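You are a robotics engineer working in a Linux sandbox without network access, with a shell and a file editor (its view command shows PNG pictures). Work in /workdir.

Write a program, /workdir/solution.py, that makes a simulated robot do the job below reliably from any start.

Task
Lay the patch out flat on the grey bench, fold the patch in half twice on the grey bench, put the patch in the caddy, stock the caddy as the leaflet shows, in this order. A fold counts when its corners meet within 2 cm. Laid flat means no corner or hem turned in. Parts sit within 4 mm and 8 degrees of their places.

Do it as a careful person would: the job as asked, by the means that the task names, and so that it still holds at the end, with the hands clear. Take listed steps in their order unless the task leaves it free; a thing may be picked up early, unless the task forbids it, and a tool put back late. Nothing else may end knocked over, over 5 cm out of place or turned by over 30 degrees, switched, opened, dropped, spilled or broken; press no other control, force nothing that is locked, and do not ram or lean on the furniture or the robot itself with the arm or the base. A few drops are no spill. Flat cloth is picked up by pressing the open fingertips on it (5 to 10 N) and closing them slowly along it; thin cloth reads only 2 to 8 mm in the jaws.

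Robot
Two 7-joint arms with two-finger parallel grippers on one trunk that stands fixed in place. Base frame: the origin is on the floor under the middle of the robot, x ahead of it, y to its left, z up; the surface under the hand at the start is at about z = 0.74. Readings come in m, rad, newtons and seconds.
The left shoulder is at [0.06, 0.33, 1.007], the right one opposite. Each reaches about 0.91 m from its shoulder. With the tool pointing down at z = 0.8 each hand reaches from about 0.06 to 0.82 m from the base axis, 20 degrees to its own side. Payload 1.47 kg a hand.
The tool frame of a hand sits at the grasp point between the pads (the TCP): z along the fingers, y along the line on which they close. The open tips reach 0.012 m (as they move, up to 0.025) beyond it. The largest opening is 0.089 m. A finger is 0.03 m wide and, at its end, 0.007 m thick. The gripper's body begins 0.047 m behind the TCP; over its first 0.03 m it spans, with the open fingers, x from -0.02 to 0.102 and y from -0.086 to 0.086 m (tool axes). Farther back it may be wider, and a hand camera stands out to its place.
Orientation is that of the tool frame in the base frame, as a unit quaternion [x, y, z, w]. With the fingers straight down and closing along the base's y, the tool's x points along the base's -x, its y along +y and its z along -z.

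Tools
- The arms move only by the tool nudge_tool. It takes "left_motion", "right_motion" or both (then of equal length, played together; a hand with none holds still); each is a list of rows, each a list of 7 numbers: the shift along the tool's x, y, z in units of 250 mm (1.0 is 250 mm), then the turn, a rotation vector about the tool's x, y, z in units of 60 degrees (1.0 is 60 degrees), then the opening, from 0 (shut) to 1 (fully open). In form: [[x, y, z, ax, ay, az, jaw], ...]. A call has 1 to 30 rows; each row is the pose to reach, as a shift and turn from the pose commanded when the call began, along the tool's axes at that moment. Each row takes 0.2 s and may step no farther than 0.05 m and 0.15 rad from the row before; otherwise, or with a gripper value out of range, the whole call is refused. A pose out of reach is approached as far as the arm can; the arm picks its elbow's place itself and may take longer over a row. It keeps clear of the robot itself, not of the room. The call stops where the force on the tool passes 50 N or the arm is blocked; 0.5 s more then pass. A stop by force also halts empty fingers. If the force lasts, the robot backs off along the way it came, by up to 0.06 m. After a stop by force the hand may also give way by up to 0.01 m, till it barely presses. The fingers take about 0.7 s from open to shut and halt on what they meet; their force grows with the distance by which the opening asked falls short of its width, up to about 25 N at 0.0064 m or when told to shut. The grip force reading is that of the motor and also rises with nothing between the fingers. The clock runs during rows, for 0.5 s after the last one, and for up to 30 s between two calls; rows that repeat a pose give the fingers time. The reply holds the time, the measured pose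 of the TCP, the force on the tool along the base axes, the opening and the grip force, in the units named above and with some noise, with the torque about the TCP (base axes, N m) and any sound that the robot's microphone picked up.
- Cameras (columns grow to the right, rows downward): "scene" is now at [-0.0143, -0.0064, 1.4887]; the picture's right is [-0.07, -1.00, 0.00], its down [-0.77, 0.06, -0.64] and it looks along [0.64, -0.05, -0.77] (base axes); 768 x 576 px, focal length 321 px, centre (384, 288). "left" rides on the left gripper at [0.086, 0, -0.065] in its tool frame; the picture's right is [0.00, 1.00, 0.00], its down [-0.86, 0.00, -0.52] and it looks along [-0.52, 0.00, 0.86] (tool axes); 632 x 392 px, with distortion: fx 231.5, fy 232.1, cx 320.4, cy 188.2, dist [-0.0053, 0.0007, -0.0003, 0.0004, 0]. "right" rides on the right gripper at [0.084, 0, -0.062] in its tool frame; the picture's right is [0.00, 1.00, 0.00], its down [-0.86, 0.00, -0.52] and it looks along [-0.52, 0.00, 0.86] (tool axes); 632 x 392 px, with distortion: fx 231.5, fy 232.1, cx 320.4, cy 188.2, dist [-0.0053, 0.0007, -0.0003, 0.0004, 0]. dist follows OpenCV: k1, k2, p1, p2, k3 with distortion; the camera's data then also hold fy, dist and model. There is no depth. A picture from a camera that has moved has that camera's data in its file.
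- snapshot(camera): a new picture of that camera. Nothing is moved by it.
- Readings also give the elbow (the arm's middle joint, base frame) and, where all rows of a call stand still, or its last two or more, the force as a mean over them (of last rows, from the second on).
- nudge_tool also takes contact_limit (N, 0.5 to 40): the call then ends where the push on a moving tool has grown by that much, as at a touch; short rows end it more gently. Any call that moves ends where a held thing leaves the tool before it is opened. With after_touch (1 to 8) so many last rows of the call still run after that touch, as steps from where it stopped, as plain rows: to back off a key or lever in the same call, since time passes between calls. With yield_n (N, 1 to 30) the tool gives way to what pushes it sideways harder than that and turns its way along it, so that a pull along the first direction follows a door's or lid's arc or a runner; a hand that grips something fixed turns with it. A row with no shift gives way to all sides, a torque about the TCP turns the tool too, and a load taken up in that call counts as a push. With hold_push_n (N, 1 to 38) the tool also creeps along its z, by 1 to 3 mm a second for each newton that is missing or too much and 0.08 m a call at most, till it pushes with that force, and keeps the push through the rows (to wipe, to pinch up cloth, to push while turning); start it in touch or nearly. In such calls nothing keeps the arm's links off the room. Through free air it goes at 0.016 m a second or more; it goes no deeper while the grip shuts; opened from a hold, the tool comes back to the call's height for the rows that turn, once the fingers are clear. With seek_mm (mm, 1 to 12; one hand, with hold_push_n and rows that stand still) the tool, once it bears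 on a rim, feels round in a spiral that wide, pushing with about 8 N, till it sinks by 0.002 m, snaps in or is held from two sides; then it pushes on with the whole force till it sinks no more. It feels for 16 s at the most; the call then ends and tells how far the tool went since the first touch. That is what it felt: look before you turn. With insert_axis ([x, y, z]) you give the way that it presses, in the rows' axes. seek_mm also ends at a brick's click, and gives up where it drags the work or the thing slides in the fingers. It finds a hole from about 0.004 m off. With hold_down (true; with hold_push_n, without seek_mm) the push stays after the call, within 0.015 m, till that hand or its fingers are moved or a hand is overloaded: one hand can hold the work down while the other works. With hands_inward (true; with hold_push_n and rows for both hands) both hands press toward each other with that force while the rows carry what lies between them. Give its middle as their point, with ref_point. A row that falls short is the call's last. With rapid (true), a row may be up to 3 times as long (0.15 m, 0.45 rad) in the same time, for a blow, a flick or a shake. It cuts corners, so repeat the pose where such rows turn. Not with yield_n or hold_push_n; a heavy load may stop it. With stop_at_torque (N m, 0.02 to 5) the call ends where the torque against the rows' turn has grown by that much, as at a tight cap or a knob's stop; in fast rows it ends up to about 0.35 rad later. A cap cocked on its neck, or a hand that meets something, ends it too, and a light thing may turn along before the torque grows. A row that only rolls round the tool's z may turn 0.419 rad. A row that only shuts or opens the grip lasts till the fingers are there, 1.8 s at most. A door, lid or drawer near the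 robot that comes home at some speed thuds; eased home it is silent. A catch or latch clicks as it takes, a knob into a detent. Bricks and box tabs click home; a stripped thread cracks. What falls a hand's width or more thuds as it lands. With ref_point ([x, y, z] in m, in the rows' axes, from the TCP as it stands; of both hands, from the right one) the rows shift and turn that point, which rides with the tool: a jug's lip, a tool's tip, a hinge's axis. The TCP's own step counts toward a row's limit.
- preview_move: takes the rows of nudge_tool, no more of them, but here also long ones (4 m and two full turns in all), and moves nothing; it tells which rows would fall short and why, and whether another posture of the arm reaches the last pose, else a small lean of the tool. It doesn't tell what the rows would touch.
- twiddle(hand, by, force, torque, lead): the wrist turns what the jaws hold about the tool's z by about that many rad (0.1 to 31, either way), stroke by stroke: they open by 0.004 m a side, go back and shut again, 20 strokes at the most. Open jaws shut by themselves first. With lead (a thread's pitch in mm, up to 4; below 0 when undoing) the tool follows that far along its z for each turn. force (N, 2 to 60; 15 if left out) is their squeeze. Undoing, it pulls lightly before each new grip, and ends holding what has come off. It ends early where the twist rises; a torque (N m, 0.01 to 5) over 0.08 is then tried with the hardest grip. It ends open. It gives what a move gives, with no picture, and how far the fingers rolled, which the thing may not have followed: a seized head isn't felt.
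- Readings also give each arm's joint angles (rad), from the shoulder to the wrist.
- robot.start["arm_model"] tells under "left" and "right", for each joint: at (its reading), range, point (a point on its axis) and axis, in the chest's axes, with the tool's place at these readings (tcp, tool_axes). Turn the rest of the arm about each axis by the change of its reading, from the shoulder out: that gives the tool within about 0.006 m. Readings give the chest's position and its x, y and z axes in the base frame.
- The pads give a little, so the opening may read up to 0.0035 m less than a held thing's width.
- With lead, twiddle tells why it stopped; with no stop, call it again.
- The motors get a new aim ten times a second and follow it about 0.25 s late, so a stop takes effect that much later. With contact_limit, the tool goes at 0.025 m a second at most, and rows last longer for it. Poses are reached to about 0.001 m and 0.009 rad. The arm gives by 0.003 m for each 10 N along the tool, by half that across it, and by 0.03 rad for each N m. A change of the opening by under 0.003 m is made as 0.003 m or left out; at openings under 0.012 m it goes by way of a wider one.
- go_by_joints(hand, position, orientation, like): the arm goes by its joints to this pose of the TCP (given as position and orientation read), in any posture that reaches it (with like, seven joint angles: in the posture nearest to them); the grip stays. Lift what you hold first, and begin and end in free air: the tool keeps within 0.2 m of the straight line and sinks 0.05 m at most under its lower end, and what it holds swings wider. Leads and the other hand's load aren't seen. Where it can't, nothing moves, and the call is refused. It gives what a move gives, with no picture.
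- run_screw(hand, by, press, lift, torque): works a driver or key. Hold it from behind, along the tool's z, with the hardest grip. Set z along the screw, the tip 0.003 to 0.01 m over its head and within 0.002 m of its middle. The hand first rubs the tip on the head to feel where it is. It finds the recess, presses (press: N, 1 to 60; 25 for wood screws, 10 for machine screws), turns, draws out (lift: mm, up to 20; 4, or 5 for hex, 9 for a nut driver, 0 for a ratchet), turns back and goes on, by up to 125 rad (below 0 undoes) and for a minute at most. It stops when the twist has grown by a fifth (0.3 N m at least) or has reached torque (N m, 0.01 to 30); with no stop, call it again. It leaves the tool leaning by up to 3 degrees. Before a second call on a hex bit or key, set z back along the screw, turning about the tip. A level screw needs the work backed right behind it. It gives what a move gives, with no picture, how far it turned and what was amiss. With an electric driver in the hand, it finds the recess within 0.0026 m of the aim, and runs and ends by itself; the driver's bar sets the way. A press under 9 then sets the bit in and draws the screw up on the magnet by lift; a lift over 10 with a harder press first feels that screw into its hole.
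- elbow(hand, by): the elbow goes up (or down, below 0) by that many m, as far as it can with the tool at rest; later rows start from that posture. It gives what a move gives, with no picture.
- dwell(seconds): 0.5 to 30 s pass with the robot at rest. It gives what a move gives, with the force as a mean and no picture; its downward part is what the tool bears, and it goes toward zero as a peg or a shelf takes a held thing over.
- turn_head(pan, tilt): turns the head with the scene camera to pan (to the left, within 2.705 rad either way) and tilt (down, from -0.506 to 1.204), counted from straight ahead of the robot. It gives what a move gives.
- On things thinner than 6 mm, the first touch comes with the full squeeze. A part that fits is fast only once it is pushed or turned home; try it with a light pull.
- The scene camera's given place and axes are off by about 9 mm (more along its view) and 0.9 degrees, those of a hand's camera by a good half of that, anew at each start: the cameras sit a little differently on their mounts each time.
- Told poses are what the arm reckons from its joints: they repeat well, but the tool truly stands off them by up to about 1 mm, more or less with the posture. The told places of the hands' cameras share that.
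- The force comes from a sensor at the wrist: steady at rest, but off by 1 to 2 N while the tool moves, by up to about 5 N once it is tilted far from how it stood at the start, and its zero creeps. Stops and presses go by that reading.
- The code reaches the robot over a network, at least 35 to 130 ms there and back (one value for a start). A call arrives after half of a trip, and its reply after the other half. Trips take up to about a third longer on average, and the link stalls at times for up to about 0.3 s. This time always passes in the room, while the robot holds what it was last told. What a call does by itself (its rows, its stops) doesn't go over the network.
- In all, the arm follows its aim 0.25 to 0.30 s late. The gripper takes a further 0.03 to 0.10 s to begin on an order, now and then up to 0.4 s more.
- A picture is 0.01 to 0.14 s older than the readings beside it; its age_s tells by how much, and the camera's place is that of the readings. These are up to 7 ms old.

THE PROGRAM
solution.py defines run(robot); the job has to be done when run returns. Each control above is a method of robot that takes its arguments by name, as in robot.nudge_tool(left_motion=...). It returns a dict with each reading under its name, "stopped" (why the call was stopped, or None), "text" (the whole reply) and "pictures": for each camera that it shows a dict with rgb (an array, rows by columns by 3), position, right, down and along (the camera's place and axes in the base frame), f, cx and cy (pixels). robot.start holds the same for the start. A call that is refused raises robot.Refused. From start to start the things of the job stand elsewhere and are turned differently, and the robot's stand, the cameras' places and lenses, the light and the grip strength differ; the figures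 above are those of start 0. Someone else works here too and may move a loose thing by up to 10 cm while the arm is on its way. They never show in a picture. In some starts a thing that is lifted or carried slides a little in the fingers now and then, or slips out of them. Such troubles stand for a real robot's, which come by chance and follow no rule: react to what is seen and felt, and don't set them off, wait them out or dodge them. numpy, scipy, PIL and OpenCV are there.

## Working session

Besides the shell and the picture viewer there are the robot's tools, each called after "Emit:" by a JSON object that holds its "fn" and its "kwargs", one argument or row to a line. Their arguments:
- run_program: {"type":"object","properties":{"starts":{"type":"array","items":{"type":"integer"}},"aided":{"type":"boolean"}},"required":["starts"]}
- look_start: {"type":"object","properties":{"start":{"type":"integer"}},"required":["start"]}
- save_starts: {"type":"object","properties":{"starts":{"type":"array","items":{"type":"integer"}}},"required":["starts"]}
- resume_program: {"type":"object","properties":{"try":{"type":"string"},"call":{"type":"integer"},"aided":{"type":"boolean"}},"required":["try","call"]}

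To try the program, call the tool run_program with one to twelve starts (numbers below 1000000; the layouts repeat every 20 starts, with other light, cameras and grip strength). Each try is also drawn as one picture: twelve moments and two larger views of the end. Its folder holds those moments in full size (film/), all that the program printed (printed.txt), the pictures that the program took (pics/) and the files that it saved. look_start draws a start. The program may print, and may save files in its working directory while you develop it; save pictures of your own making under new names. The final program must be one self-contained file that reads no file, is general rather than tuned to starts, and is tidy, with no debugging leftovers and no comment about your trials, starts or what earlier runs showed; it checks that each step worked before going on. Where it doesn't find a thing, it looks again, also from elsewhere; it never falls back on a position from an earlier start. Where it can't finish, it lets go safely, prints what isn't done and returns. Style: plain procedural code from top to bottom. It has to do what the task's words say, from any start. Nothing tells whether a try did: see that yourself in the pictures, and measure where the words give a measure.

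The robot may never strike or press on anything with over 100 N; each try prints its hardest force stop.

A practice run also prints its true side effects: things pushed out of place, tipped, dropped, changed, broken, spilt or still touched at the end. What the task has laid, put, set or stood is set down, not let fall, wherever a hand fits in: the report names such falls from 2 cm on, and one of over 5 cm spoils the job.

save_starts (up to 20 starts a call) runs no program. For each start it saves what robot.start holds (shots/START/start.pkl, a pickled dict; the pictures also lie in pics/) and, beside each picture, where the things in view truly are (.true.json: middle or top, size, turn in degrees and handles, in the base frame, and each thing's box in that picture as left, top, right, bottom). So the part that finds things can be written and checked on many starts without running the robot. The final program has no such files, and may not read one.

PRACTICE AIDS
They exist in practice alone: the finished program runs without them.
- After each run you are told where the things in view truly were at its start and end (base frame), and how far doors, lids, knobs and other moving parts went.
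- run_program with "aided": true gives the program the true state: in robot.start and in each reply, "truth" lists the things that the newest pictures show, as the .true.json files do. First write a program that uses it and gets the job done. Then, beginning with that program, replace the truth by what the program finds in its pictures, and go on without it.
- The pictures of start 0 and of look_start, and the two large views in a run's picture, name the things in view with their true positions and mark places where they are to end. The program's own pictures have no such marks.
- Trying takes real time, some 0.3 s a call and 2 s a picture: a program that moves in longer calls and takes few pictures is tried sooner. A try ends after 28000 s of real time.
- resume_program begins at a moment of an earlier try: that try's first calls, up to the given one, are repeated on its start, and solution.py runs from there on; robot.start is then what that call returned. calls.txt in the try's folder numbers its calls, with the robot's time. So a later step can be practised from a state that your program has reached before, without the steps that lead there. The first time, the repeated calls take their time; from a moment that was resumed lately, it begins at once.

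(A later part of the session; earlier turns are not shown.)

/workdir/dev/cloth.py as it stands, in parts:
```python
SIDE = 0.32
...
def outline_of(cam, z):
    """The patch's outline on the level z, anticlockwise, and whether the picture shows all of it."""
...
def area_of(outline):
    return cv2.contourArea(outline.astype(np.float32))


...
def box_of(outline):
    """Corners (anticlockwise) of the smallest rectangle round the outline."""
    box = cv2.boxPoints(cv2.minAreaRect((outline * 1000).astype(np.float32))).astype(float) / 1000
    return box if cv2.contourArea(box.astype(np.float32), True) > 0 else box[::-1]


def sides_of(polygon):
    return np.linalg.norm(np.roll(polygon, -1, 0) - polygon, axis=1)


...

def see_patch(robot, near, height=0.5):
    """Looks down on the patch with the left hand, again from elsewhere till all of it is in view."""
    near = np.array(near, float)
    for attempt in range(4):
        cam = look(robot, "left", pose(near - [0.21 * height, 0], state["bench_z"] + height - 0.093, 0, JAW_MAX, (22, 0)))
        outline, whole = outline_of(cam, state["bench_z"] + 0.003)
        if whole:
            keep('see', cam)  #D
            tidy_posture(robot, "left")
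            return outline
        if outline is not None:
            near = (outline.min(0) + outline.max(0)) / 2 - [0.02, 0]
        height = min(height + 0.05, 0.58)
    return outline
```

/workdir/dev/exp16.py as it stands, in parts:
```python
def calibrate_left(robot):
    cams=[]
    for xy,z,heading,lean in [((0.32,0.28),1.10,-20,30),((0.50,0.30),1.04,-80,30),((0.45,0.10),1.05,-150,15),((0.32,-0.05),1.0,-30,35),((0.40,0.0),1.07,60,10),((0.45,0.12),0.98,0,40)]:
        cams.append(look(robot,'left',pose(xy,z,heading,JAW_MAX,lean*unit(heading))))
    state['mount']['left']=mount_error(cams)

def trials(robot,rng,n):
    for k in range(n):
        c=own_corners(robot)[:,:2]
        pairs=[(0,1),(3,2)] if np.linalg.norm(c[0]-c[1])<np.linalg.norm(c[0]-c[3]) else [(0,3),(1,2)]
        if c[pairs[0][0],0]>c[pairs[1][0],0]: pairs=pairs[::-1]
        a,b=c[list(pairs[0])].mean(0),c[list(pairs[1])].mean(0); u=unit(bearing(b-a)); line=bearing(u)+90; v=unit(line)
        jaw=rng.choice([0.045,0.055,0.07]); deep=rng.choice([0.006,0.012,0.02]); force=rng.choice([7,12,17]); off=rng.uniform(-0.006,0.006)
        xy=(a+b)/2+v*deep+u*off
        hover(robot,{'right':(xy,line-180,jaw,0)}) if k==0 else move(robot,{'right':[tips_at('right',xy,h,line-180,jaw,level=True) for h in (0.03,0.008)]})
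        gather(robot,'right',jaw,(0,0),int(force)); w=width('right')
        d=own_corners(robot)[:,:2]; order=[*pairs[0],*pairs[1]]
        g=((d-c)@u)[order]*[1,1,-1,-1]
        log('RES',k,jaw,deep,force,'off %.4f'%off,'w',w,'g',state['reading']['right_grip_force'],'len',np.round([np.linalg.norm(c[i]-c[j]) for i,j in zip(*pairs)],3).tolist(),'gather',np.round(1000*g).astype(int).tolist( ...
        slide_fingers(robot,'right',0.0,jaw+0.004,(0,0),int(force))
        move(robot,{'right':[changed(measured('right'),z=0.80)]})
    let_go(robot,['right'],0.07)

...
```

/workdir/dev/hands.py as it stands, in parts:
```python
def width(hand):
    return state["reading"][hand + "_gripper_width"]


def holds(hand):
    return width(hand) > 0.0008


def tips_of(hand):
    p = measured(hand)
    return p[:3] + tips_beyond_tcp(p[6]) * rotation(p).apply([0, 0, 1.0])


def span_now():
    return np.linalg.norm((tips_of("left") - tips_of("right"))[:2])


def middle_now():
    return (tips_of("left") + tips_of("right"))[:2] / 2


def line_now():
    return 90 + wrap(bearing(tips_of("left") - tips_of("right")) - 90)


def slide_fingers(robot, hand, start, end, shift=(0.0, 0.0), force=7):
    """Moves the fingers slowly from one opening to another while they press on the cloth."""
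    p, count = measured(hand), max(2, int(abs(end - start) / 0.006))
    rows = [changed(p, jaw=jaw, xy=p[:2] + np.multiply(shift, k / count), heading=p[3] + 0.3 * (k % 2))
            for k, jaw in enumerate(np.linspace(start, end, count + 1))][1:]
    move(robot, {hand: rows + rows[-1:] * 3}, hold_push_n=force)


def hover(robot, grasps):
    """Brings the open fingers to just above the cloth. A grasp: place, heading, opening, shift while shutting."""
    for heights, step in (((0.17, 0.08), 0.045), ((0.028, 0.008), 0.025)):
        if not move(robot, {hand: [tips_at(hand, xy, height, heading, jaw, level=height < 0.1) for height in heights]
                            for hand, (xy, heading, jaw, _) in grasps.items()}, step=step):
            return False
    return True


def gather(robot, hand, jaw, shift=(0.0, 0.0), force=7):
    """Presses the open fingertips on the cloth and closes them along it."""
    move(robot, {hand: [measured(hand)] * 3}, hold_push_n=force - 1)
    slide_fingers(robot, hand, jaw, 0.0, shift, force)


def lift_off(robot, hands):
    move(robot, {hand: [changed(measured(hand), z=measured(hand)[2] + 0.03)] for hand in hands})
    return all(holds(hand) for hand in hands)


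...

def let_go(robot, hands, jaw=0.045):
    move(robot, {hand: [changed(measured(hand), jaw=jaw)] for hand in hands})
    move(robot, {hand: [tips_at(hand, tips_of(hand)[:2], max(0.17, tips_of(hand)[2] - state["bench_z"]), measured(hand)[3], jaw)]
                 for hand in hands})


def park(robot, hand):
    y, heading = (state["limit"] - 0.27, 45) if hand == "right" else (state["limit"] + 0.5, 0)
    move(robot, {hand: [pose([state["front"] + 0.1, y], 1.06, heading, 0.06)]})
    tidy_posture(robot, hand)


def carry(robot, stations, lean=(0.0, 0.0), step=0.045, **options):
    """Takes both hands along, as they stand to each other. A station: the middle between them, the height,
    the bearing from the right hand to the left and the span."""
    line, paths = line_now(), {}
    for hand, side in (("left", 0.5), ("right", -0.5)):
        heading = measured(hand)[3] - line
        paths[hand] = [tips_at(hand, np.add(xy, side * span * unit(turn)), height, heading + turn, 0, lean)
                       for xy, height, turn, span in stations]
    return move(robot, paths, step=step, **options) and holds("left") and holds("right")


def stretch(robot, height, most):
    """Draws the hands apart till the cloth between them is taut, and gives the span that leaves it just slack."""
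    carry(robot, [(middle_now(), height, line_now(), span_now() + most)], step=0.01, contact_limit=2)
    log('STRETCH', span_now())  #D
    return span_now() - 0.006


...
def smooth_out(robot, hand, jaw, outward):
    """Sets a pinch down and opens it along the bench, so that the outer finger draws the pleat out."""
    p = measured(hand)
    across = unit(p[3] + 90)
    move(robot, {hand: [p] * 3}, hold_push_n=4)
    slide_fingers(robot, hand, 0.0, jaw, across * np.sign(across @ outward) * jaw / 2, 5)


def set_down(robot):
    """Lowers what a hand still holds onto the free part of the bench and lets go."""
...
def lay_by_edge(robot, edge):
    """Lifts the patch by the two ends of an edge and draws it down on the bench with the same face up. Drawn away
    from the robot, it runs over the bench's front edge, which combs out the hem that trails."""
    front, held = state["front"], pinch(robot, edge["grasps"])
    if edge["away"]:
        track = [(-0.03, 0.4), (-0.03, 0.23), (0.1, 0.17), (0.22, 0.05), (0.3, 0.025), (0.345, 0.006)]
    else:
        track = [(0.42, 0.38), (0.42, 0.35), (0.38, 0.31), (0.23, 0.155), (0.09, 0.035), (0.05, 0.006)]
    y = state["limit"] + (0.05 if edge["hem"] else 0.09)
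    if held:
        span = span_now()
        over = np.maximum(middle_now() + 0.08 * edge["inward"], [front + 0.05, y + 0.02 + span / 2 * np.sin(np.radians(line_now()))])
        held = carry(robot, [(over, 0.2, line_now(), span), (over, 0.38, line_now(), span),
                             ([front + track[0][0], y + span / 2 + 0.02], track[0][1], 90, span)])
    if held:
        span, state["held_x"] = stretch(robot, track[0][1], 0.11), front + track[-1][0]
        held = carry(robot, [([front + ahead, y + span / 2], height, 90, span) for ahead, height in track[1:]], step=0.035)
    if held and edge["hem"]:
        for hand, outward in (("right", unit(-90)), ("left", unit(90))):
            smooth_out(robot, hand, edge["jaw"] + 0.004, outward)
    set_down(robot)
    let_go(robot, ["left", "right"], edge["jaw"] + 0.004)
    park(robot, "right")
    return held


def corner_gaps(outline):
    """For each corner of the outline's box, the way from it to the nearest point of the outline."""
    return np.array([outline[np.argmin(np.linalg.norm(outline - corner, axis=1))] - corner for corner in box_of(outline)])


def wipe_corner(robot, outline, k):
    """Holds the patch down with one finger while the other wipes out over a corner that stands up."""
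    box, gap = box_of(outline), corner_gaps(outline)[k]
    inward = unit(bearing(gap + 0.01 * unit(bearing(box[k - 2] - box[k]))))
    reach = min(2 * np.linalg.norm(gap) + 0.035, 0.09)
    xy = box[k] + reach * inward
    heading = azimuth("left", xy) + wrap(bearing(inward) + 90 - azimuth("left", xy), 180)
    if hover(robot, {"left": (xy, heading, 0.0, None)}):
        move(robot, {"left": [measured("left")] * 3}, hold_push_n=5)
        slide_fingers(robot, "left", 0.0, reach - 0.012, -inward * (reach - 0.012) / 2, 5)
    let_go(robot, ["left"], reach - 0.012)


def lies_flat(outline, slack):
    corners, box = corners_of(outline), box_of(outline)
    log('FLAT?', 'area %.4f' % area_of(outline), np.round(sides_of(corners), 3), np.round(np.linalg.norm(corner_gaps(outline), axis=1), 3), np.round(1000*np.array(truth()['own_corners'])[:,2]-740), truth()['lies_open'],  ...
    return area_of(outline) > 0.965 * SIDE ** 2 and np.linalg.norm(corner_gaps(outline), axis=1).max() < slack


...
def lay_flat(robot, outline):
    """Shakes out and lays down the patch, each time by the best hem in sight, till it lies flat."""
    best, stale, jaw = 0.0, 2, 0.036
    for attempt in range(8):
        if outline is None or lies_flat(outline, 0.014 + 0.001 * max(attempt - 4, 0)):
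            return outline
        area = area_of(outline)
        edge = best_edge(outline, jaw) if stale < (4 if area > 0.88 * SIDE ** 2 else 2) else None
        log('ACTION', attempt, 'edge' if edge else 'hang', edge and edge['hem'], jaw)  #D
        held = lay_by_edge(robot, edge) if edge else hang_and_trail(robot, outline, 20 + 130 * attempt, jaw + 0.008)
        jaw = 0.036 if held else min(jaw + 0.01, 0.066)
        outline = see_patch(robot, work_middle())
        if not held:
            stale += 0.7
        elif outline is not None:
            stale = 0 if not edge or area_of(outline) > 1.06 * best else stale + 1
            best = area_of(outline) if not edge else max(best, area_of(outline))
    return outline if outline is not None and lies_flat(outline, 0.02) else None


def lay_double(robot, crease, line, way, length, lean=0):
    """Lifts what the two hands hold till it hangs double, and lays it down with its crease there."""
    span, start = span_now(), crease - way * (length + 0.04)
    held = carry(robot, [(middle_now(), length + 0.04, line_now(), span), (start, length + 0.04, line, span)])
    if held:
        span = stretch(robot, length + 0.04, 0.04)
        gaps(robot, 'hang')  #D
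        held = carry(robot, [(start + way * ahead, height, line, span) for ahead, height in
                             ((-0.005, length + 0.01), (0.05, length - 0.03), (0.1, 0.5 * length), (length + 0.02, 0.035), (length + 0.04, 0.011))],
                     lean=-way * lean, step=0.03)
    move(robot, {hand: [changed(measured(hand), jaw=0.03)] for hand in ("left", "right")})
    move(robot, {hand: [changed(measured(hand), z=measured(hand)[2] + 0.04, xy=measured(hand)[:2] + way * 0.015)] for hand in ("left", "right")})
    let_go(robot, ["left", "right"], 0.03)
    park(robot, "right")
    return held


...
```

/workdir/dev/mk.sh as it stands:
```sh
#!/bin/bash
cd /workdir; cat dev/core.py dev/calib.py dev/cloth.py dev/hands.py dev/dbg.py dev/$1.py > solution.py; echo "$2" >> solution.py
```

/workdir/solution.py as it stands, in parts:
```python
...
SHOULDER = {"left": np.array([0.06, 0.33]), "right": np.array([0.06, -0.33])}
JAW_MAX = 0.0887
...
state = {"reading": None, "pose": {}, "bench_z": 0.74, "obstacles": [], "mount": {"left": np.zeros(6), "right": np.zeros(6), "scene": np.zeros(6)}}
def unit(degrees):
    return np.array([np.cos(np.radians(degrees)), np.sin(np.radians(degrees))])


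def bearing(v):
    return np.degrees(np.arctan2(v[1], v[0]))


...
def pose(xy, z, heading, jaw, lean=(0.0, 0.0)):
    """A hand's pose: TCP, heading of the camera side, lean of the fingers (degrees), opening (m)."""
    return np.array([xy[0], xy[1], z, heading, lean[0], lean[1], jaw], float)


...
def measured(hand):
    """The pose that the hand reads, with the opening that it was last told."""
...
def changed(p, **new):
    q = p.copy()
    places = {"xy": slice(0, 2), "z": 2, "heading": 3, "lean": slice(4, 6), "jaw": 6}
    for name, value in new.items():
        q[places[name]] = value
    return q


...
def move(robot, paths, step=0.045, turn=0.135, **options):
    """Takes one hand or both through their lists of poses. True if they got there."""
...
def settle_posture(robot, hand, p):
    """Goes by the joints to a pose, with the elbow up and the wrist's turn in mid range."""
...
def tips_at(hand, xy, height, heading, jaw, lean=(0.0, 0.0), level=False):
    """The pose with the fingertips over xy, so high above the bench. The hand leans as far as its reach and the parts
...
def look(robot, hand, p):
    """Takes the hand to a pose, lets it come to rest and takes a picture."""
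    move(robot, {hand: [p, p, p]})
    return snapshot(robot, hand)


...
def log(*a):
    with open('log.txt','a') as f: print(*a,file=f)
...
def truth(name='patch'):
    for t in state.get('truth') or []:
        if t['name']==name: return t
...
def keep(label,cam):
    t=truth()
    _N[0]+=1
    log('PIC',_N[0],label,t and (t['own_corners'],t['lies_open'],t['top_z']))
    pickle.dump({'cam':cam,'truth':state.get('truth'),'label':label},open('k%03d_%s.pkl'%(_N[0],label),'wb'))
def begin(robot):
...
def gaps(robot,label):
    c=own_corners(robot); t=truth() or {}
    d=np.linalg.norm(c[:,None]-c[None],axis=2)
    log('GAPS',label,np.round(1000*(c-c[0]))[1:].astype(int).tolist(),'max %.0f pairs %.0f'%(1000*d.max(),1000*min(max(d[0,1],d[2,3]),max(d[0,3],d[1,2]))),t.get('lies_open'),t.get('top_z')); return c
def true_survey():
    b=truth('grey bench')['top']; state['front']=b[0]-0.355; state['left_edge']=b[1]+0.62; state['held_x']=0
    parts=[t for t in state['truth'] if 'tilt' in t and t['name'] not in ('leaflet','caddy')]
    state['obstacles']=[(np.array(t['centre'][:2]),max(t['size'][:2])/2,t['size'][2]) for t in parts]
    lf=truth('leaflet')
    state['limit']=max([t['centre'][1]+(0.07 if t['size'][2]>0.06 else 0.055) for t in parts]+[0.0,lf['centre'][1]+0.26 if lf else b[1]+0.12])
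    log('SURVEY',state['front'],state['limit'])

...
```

View /tmp/m.png

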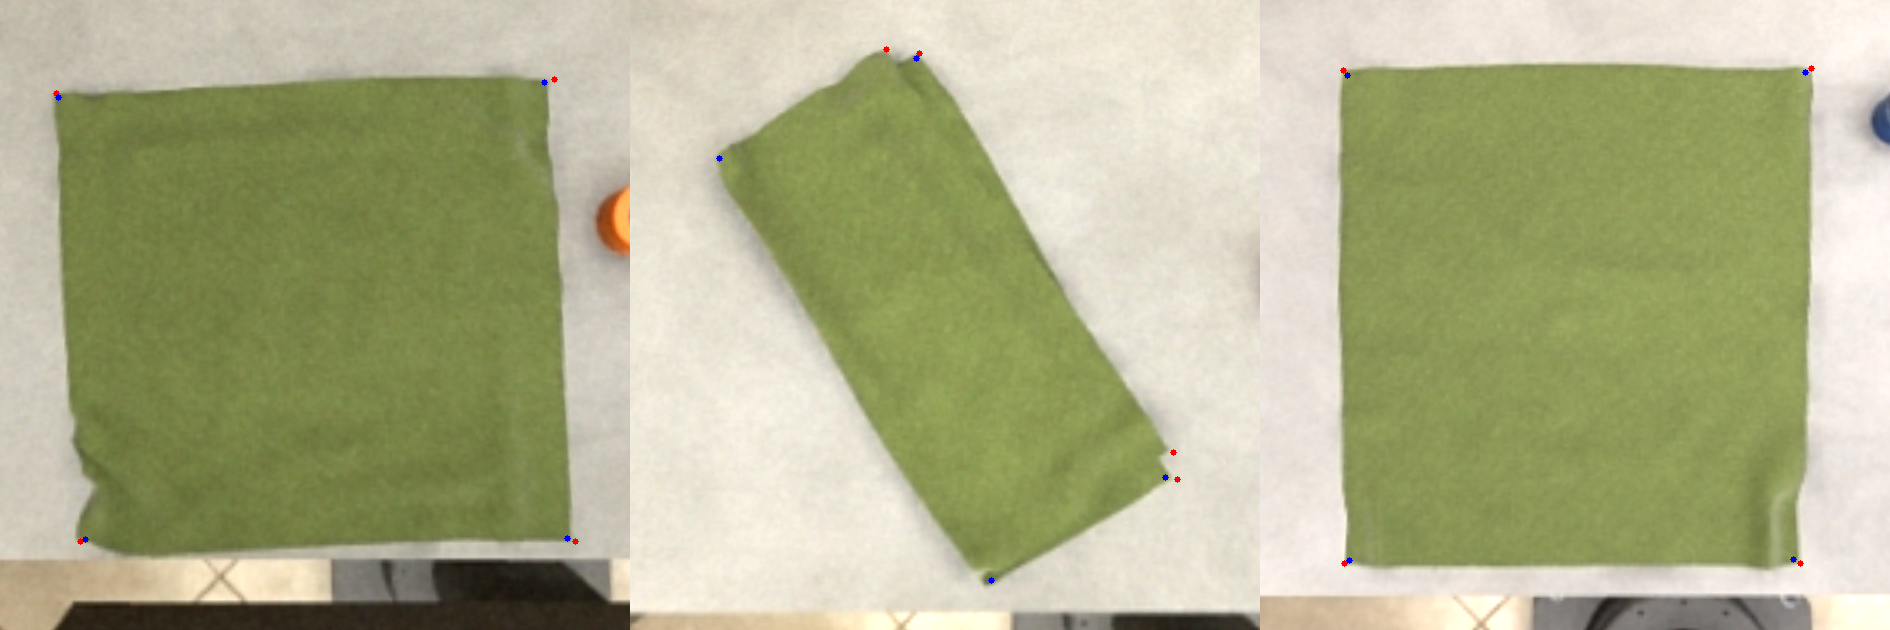

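```bash
cd /workdir; cat dev/exp9.py | head -90; echo ------; cat dev/exp14.py | head -70
```

```text
def corners(robot):
    snapshot(robot,'scene'); return np.array(truth()['own_corners'])[:,:2]
def gaps(robot,label):
    c=corners(robot); log('GAPS',label,np.round(1000*(c-c[0])).tolist(),truth()['lies_open'],truth()['top_z']); return c
def run(robot):
    begin(robot)
    for h in ('left','right'): state['pose'][h][6]=0.06
    state['reading']=robot.dwell(seconds=0.5)
    state['front']=0.22; state['right_limit']=0.08
    hand='left'; way=np.array([0,-1.0])
    o=see_patch(robot,[0.4,0.27],'start',0.33); gaps(robot,'start')
    mid=box_of(o).mean(0); xy=mid-way*0.012; L=0.14
    pinch(robot,{hand:(xy,0,0.06,(0,0))})
    end=np.array([0.42,0.17]); start=end-way*(L+0.09)
    move(robot,{hand:[tips_at(hand,xy,L+0.07,0,0),tips_at(hand,start,L+0.07,0,0)]})
    move(robot,{hand:[tips_at(hand,start+way*a,h,0,0) for a,h in ((0,L+0.05),(0.03,L),(0.12,0.5*L),(L+0.04,0.035),(L+0.09,0.014))]},step=0.03)
    let_go(robot,[hand])
    o=see_patch(robot,[0.42,0.25],'fold2',0.28); c=gaps(robot,'fold2')
    for mode,jaw in MODES:
        box=box_of(o); mid=box.mean(0); k=np.argmin(np.linalg.norm(box-c.mean(0),axis=1)); tip=box[k]; u=unit(bearing(mid-tip))
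        e1,e2=unit(bearing(box[(k+1)%4]-tip)),unit(bearing(box[k-1]-tip))
        if mode=='diag': xy=tip+u*(jaw/2+0.02); heading=wrap(bearing(u)+90,180); shift=u*jaw/2
        if mode=='cross': xy=tip+u*(jaw/2+0.012); heading=wrap(bearing(u),180); shift=(0,0)
        if mode=='e1': xy=tip+e1*(jaw/2+0.012)+e2*0.018; heading=wrap(bearing(e1)+90,180); shift=e1*jaw/2
        if mode=='e2': xy=tip+e2*(jaw/2+0.012)+e1*0.018; heading=wrap(bearing(e2)+90,180); shift=e2*jaw/2
        pinch(robot,{hand:(xy,heading,jaw,shift)})
        L=0.18; end=xy+shift; start=end+u*(L+0.06)
        move(robot,{hand:[tips_at(hand,xy+u*0.05,0.1,heading,0),tips_at(hand,xy+u*0.1,L+0.05,heading,0),tips_at(hand,start,L+0.05,heading,0)]})
        keep('hang',snapshot(robot,'left'))
        move(robot,{hand:[tips_at(hand,start-u*a,h,heading,0) for a,h in ((0,L+0.04),(0.03,L),(0.13,0.5*L),(L+0.03,0.035),(L+0.06,0.014))]},step=0.03)
        let_go(robot,[hand],jaw+0.005)
        o=see_patch(robot,[0.42,0.25],mode,0.28); c=gaps(robot,mode)
MODES=[('diag',0.05),('e1',0.05),('cross',0.045)]
------

def corners(robot):
    snapshot(robot,'scene'); return np.array(truth()['own_corners'])[:,:2]
def gaps(robot,label):
    snapshot(robot,'scene'); c=np.array(truth()['own_corners']); log('GAPS',label,np.round(1000*(c-c[2])).astype(int).tolist(),truth()['lies_open'],truth()['top_z']); return c
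def lay(robot,end,line,way,L,lean,drag=0.03,low=0.010):
    span=span_now(); mid=middle_now(); now=bearing(tips_of('left')-tips_of('right')); total=L+drag+0.07
    start=end-way*total
    carry(robot,[(mid,L+0.06,now,span),(start,L+0.06,line,span)])
    carry(robot,[(start,L+0.06,line,span+0.04)],step=0.01,contact_limit=2)
    log('STRETCH',span,span_now()); span=span_now()-0.005
    gaps(robot,'hang'); keep('hang',snapshot(robot,'scene'))
    carry(robot,[(start+way*a,h,line,span) for a,h in ((0,L+0.03),(0.11,L-0.03),(0.15,0.5*L),(total-0.02,0.035),(total,low))],lean=-way*lean,step=0.03)
    gaps(robot,'laid')
    move(robot,{h:[changed(measured(h),jaw=0.03)] for h in ('left','right')})
    move(robot,{h:[changed(measured(h),z=measured(h)[2]+0.04,xy=measured(h)[:2]+way*0.03),changed(measured(h),z=0.94,lean=(0,0))] for h in ('left','right')})
    park_right(robot)
def run(robot):
    begin(robot)
    for h in ('left','right'): state['pose'][h][6]=0.06
    state['reading']=robot.dwell(seconds=0.5)
    state['front']=0.22; state['right_limit']=0.08
    state['mount']['left']=np.array([0.7,-1.2,8.2,3.6,3.4,2.7])/1000
    o=see_patch(robot,[0.40,0.25],'fold1',0.46); gaps(robot,'fold1')
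    fold2(robot,o)
def fold2(robot,o):
    jaw,off,lean=V
    box=box_of(o); mid=box.mean(0); sides=box-np.roll(box,1,0); short=sides[np.argmin(np.linalg.norm(sides,axis=1))]
    line=125+wrap(bearing(short)-125,180); half=np.linalg.norm(short)/2-0.006; mid=mid-off*unit(line-90)
    log('BOX',box.round(3).tolist(),np.linalg.norm(sides,axis=1),line)
    pinch(robot,{'right':(mid-half*unit(line),line-180,jaw,(0,0)),'left':(mid+half*unit(line),line,jaw,(0,0))},force=9,clamp=True)
    lay(robot,np.array([0.50,0.25]),100,unit(10),0.145,lean,low=0.012)
    o=see_patch(robot,[0.42,0.25],'fold2',0.28); gaps(robot,'fold2')
```

```bash
cd /workdir; python3 - <<'EOF'
s=open('dev/cloth.py').read()
a=s.index('def see_patch')
s=s[:a]+'''def hem_corners(outline):
    """Where straight lines through the four sides of the outline meet (anticlockwise)."""
    box, lines = box_of(outline), []
    for a, b in zip(box, np.roll(box, -1, 0)):
        along = (outline - a) @ (b - a) / np.sum((b - a) ** 2)
        side = outline[(np.abs(along - 0.5) < 0.36) & ((outline - a) @ unit(bearing(b - a) + 90) < 0.05)]
        if len(side) < 10:
            return box
        dx, dy, x, y = cv2.fitLine((1000 * side).astype(np.float32), cv2.DIST_HUBER, 0, 0.01, 0.001).ravel()
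        lines.append([-dy, dx, (dx * y - dy * x) / 1000])
    lines = np.array(lines, float)
    return np.array([np.linalg.solve(lines[[k - 1, k], :2], lines[[k - 1, k], 2]) for k in range(4)])


def middle_line(outline, towards):
    """The two ends of the line that halves the outline and runs most nearly that way."""
    corners = hem_corners(outline)
    middles = (corners + np.roll(corners, 1, 0)) / 2
    k = np.argmax([unit(bearing(middles[n - 2] - middles[n])) @ unit(towards) for n in range(4)])
    centre, line = middles.mean(0), bearing(middles[k - 2] - middles[k])
    along = (outline[np.abs((outline - centre) @ unit(line + 90)) < 0.025] - centre) @ unit(line)
    return centre + np.median(along[along < 0]) * unit(line), centre + np.median(along[along > 0]) * unit(line)


'''+s[a:]
open('dev/cloth.py','w').write(s)

s=open('dev/hands.py').read()
a=s.index('def wipe_corner'); b=s.index('def lies_flat')
open('dev/wipe_old.py','w').write(s[a:b])
s=s[:a]+s[b:]
a=s.index('def lift_off'); b=s.index('def let_go')
s=s[:a]+'''def gather_tight(robot, hand, xy, heading, jaw, force):
    """Gathers the cloth again, a little to the side, where a loop of it props the fingers open."""
    for aside in (0.004, -0.004, 0.002, None):
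        gather(robot, hand, jaw, force=force)
        log('GATHER', hand, width(hand), state['reading'][hand+'_grip_force'])  #D
        if aside is None or width(hand) < 0.0075:
            return
        slide_fingers(robot, hand, 0.0, jaw, force=force)
        move(robot, {hand: [changed(measured(hand), z=measured(hand)[2] + 0.012),
                            tips_at(hand, xy + aside * unit(heading + 90), 0.008, heading, jaw, level=True)]})


def lift_off(robot, hands):
    move(robot, {hand: [changed(measured(hand), z=measured(hand)[2] + 0.025)] for hand in hands})
    return all(holds(hand) for hand in hands)


def pinch(robot, grasps):
    """Pinches the cloth up with each hand. A hand that comes up empty takes more of it."""
    hands = list(grasps)
    for wider in (0.0, 0.016):
        takes = {hand: (grasps[hand][0] + grasps[hand][3] * wider / grasps[hand][2], grasps[hand][1], grasps[hand][2] + wider,
                        grasps[hand][3] * (1 + wider / grasps[hand][2])) for hand in hands}
        if not hover(robot, takes, low=wider > 0):
            return False
        for hand, (_, _, jaw, shift) in takes.items():
            gather(robot, hand, jaw, shift)
        if lift_off(robot, hands):
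            return all(holds(hand) for hand in grasps)
        hands = [hand for hand in hands if not holds(hand)]
    return False


'''+s[b:]
s=s.replace('''def hover(robot, grasps):''','''def hover(robot, grasps, low=False):''')
s=s.replace('''    for heights, step in (((0.17, 0.08), 0.045), ((0.028, 0.008), 0.025)):''','''    for heights, step in (((0.04, 0.04) if low else (0.17, 0.08), 0.045), ((0.028, 0.008), 0.025)):''')
s=s.replace('smooth_out(robot, hand, edge["jaw"] + 0.004, outward)','smooth_out(robot, hand, edge["jaw"] + 0.01, outward)')
s=s.replace('let_go(robot, ["left", "right"], edge["jaw"] + 0.004)','let_go(robot, ["left", "right"], edge["jaw"] + 0.01)')
s=s.replace("for attempt in range(8):","for attempt in range(10):")
s=s.replace("lies_flat(outline, 0.014 + 0.001 * max(attempt - 4, 0))","lies_flat(outline, 0.013 + 0.001 * max(attempt - 5, 0))")
s=s.replace("stale < (4 if area > 0.88 * SIDE ** 2 else 2)","stale < (6 if area > 0.8 * SIDE ** 2 else 2)")
a=s.index('def lay_double')
s=s[:a]+'''def fold_over(robot, right, left, headings, jaw, force, crease, line, way, length):
    """Pinches the patch at both ends of a line, lifts it till it hangs double, and lays it down with the crease at
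    that place and bearing, drawing it that way."""
    grasps = {"right": (right, headings[0], jaw, None), "left": (left, headings[1], jaw, None)}
    held, start = hover(robot, grasps), crease - way * (length + 0.04)
    if held:
        for hand, (xy, heading, _, _) in grasps.items():
            gather_tight(robot, hand, xy, heading, jaw, force)
        gaps(robot, 'gathered')  #D
        held = lift_off(robot, grasps)
    if held:
        span = span_now()
        held = carry(robot, [(middle_now(), length + 0.04, line_now(), span), (start, length + 0.04, line, span)])
    if held:
        span = stretch(robot, length + 0.04, 0.04)
        gaps(robot, 'hang')  #D
        held = carry(robot, [(start + way * ahead, height, line, span) for ahead, height in
                             ((-0.005, length + 0.01), (0.05, length - 0.03), (0.1, 0.5 * length), (length + 0.02, 0.035), (length + 0.04, 0.011))],
                     step=0.03)
    set_down(robot)
    move(robot, {hand: [changed(measured(hand), jaw=0.03)] for hand in grasps})
    move(robot, {hand: [changed(measured(hand), z=measured(hand)[2] + 0.04, xy=measured(hand)[:2] + way * 0.015)] for hand in grasps})
    let_go(robot, grasps, 0.03)
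    park(robot, "right")
    return see_patch(robot, crease - way * length / 2)


def strip_place():
    """The bearing and the crease's middle for the once folded patch: near enough for the right hand to fold it again."""
    for line in range(40, 20, -2):
        corner = np.array([state["front"] + 0.02 + 0.165 * np.sin(np.radians(line)), state["limit"] + 0.015])
        hem = corner + 0.165 * unit(line)
        if np.linalg.norm(hem + 0.014 * unit(line + 90) - SHOULDER["right"]) < 0.7:
            break
    return line, hem + 0.16 * unit(line + 90)


def first_fold(robot, outline):
    right, left = middle_line(outline, 90)
    line, (turn, crease) = bearing(left - right), strip_place()
    log('FOLD1', right.round(4), left.round(4), truth()['own_corners'])  #D
    back, inward = 0.005 * unit(line - 90), 0.012 * unit(line)
    return fold_over(robot, right + inward + back, left - inward + back, (line, line), 0.038, 7, crease, turn, unit(turn + 90), 0.155)


def second_fold(robot, outline):
    right, left = middle_line(outline, 120)
    line, crease = bearing(left - right), np.array([state["front"] + 0.23, state["limit"] + 0.13])
    log('FOLD2', right.round(4), left.round(4), truth()['own_corners'])  #D
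    back, inward = 0.005 * unit(line + 90), 0.012 * unit(line)
    return fold_over(robot, right + inward + back, left - 0.7 * inward + back, (line - 180, line), 0.055, 11, crease, 95, unit(5), 0.15)


def put_in_caddy(robot, outline, tray):
    """Takes the folded patch by its four loose corners and trails it down in the caddy's tray."""
    corners, jaw = hem_corners(outline), 0.05
    k = np.argmin(corners @ unit(50))
    inward = unit(bearing(corners[k - 2] - corners[k]))
    heading, floor = bearing(inward) + 90, 0.006
    if not pinch(robot, {"right": (corners[k] + inward * (jaw / 2 + 0.02), heading, jaw, inward * jaw / 2)}):
        let_go(robot, ["right"])
        return False
    xy, end, way = tips_of("right")[:2], tray - 0.047 * unit(45), unit(45)
    move(robot, {"right": [tips_at("right", xy + 0.04 * inward, 0.1, heading, 0), tips_at("right", xy + 0.09 * inward, 0.2, heading, 0),
                           tips_at("right", xy + 0.09 * inward, 0.33, heading, 0), tips_at("right", end + 0.17 * way, 0.33, 135, 0)]})
    gaps(robot, 'carried')  #D
    move(robot, {"right": [tips_at("right", end + ahead * way, floor + height, 135, 0) for ahead, height in
                           ((0.17, 0.19), (0.14, 0.15), (0.08, 0.09), (0.02, 0.035), (0.0, 0.012))]}, step=0.03)
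    let_go(robot, ["right"], jaw)
    return True
'''
open('dev/hands.py','w').write(s)

s=open('dev/exp16.py').read()
a=s.index('def trials')
s=s[:a]+'''def shape(label,o):
    log(label,'box',np.round(sides_of(box_of(o)),3),'area %.4f'%area_of(o),'hems',np.round(sides_of(hem_corners(o)),3),'gaps',np.round(np.linalg.norm(corner_gaps(o),axis=1),3))

def run(robot):
    begin(robot); true_survey()
    c=truth()['centre'][:2]; b=truth('grey bench')['top']; tray=np.array([b[0]-.182,b[1]-.33])
    settle_posture(robot,'right',pose([0.33,-0.42],1.05,20,JAW_MAX))
    settle_posture(robot,'left',pose([0.35,0.25],1.08,0,JAW_MAX))
    calibrate_left(robot)
    o=lay_flat(robot,see_patch(robot,c))
    print('flat',o is not None, truth()['lies_open'], state['reading']['clock'])
    if o is None: return
    log('STAGE flat',state['reading']['clock'])
    o=first_fold(robot,o); gaps(robot,'fold1'); shape('STRIP',o)
    log('STAGE strip',state['reading']['clock'])
    o=second_fold(robot,o); gaps(robot,'fold2'); shape('SQUARE',o)
    log('STAGE square',state['reading']['clock'])
    park(robot,'left')
    put_in_caddy(robot,o,tray)
    keep('tray',look(robot,'right',pose(tray-[0.06,0],0.95,0,JAW_MAX,(22,0)))); gaps(robot,'tray')
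'''
open('dev/exp18.py','w').write(s)
EOF
dev/mk.sh exp18 ""; python3 -c "import ast;ast.parse(open('/workdir/solution.py').read())"; python3 -m pyflakes solution.py 2>/dev/null | head; cat > /tmp/t.py <<'EOF'
import glob,pickle,sys
exec(''.join(open('/workdir/dev/%s.py'%n).read() for n in ('core','calib','cloth')))
for f,w in [('026_start10/k007_see',90),('026_start10/k008_see',120),('025_start19/k004_see',90)]:
    d=pickle.load(open(f'/workdir/runs/{f}.pkl','rb')); t=[t for t in d['truth'] if t['name']=='patch'][0]
    o,_=outline_of(d['cam'],.743); print(hem_corners(o).round(3).tolist(),np.round(middle_line(o,w),3).tolist())
import time; t=time.time(); state['obstacles']=[(np.array([.4,.04]),.012,.07)]*7
for xy,h,hd in [((.19,.36),.4,0),((.19,.36),.23,0),((.25,.36),.008,0),((.4,.12),.008,-90),((.68,.14),.008,0),((.74,.14),.38,0)]:
    for hand in ('left','right'): print(hand,xy,tips_at(hand,np.array(xy),h,hd,.036,level=h<.1).round(3))
print(time.time()-t)
EOF
python3 /tmp/t.py
```

```text
[[0.218, 0.44], [0.235, 0.116], [0.541, 0.132], [0.525, 0.462]] [[0.388, 0.123], [0.371, 0.452]]
[[0.232, 0.293], [0.307, 0.161], [0.604, 0.335], [0.519, 0.468]] [[0.455, 0.249], [0.375, 0.38]]
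[[0.336, 0.346], [0.337, 0.041], [0.669, 0.034], [0.667, 0.348]] [[0.503, 0.038], [0.502, 0.348]]
left (0.19, 0.36) [  0.201   0.363   1.17    0.    -29.232  -6.746   0.036]
right (0.19, 0.36) [ 0.188  0.35   1.173  0.     4.814 25.55   0.036]
left (0.19, 0.36) [  0.201   0.363   1.      0.    -29.232  -6.746   0.036]
right (0.19, 0.36) [0.189 0.357 0.996 0.    1.481 7.862 0.036]
left (0.25, 0.36) [  0.256   0.36    0.774   0.    -16.      0.      0.036]
right (0.25, 0.36) [0.247 0.36  0.773 0.    8.    0.    0.036]
left (0.4, 0.12) [ 4.00e-01  1.20e-01  7.71e-01 -9.00e+01  0.00e+00  0.00e+00  3.60e-02]
right (0.4, 0.12) [ 4.00e-01  1.20e-01  7.71e-01 -9.00e+01  0.00e+00  0.00e+00  3.60e-02]
left (0.68, 0.14) [0.68  0.14  0.771 0.    0.    0.    0.036]
right (0.68, 0.14) [ 0.671  0.14   0.775  0.    22.     0.     0.036]
left (0.74, 0.14) [ 0.731  0.143  1.149  0.    23.115 -6.459  0.036]
right (0.74, 0.14) [7.2600e-01 1.3000e-01 1.1550e+00 0.0000e+00 3.9486e+01 2.7292e+01
 3.6000e-02]
0.07192778587341309
```

```bash
cd /workdir; python3 - <<'EOF'
s=open('dev/hands.py').read()
old=s[s.index('    line, paths = line_now(), {}'):s.index('    return move(robot, paths, step=step, **options) and holds')]
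new='''    line, paths, fine = line_now(), {}, []
    here = np.array([*middle_now(), (tips_of("left") + tips_of("right"))[2] / 2 - state["bench_z"], line, span_now()])
    for xy, height, turn, span in stations:
        there = np.array([*xy, height, turn, span])
        fine += list(np.linspace(here, there, 2 + int(abs(turn - here[3]) / 25))[1:])
        here = there
    for hand, side in (("left", 0.5), ("right", -0.5)):
        heading = measured(hand)[3] - line
        paths[hand] = [tips_at(hand, [x, y] + side * span * unit(turn), height, heading + turn, 0) for x, y, height, turn, span in fine]
'''
s=s.replace(old,new).replace("def carry(robot, stations, lean=(0.0, 0.0), step=0.045, **options):","def carry(robot, stations, step=0.045, **options):")
open('dev/hands.py','w').write(s)
EOF
dev/mk.sh exp18 ""
```

```text
(no output)
```

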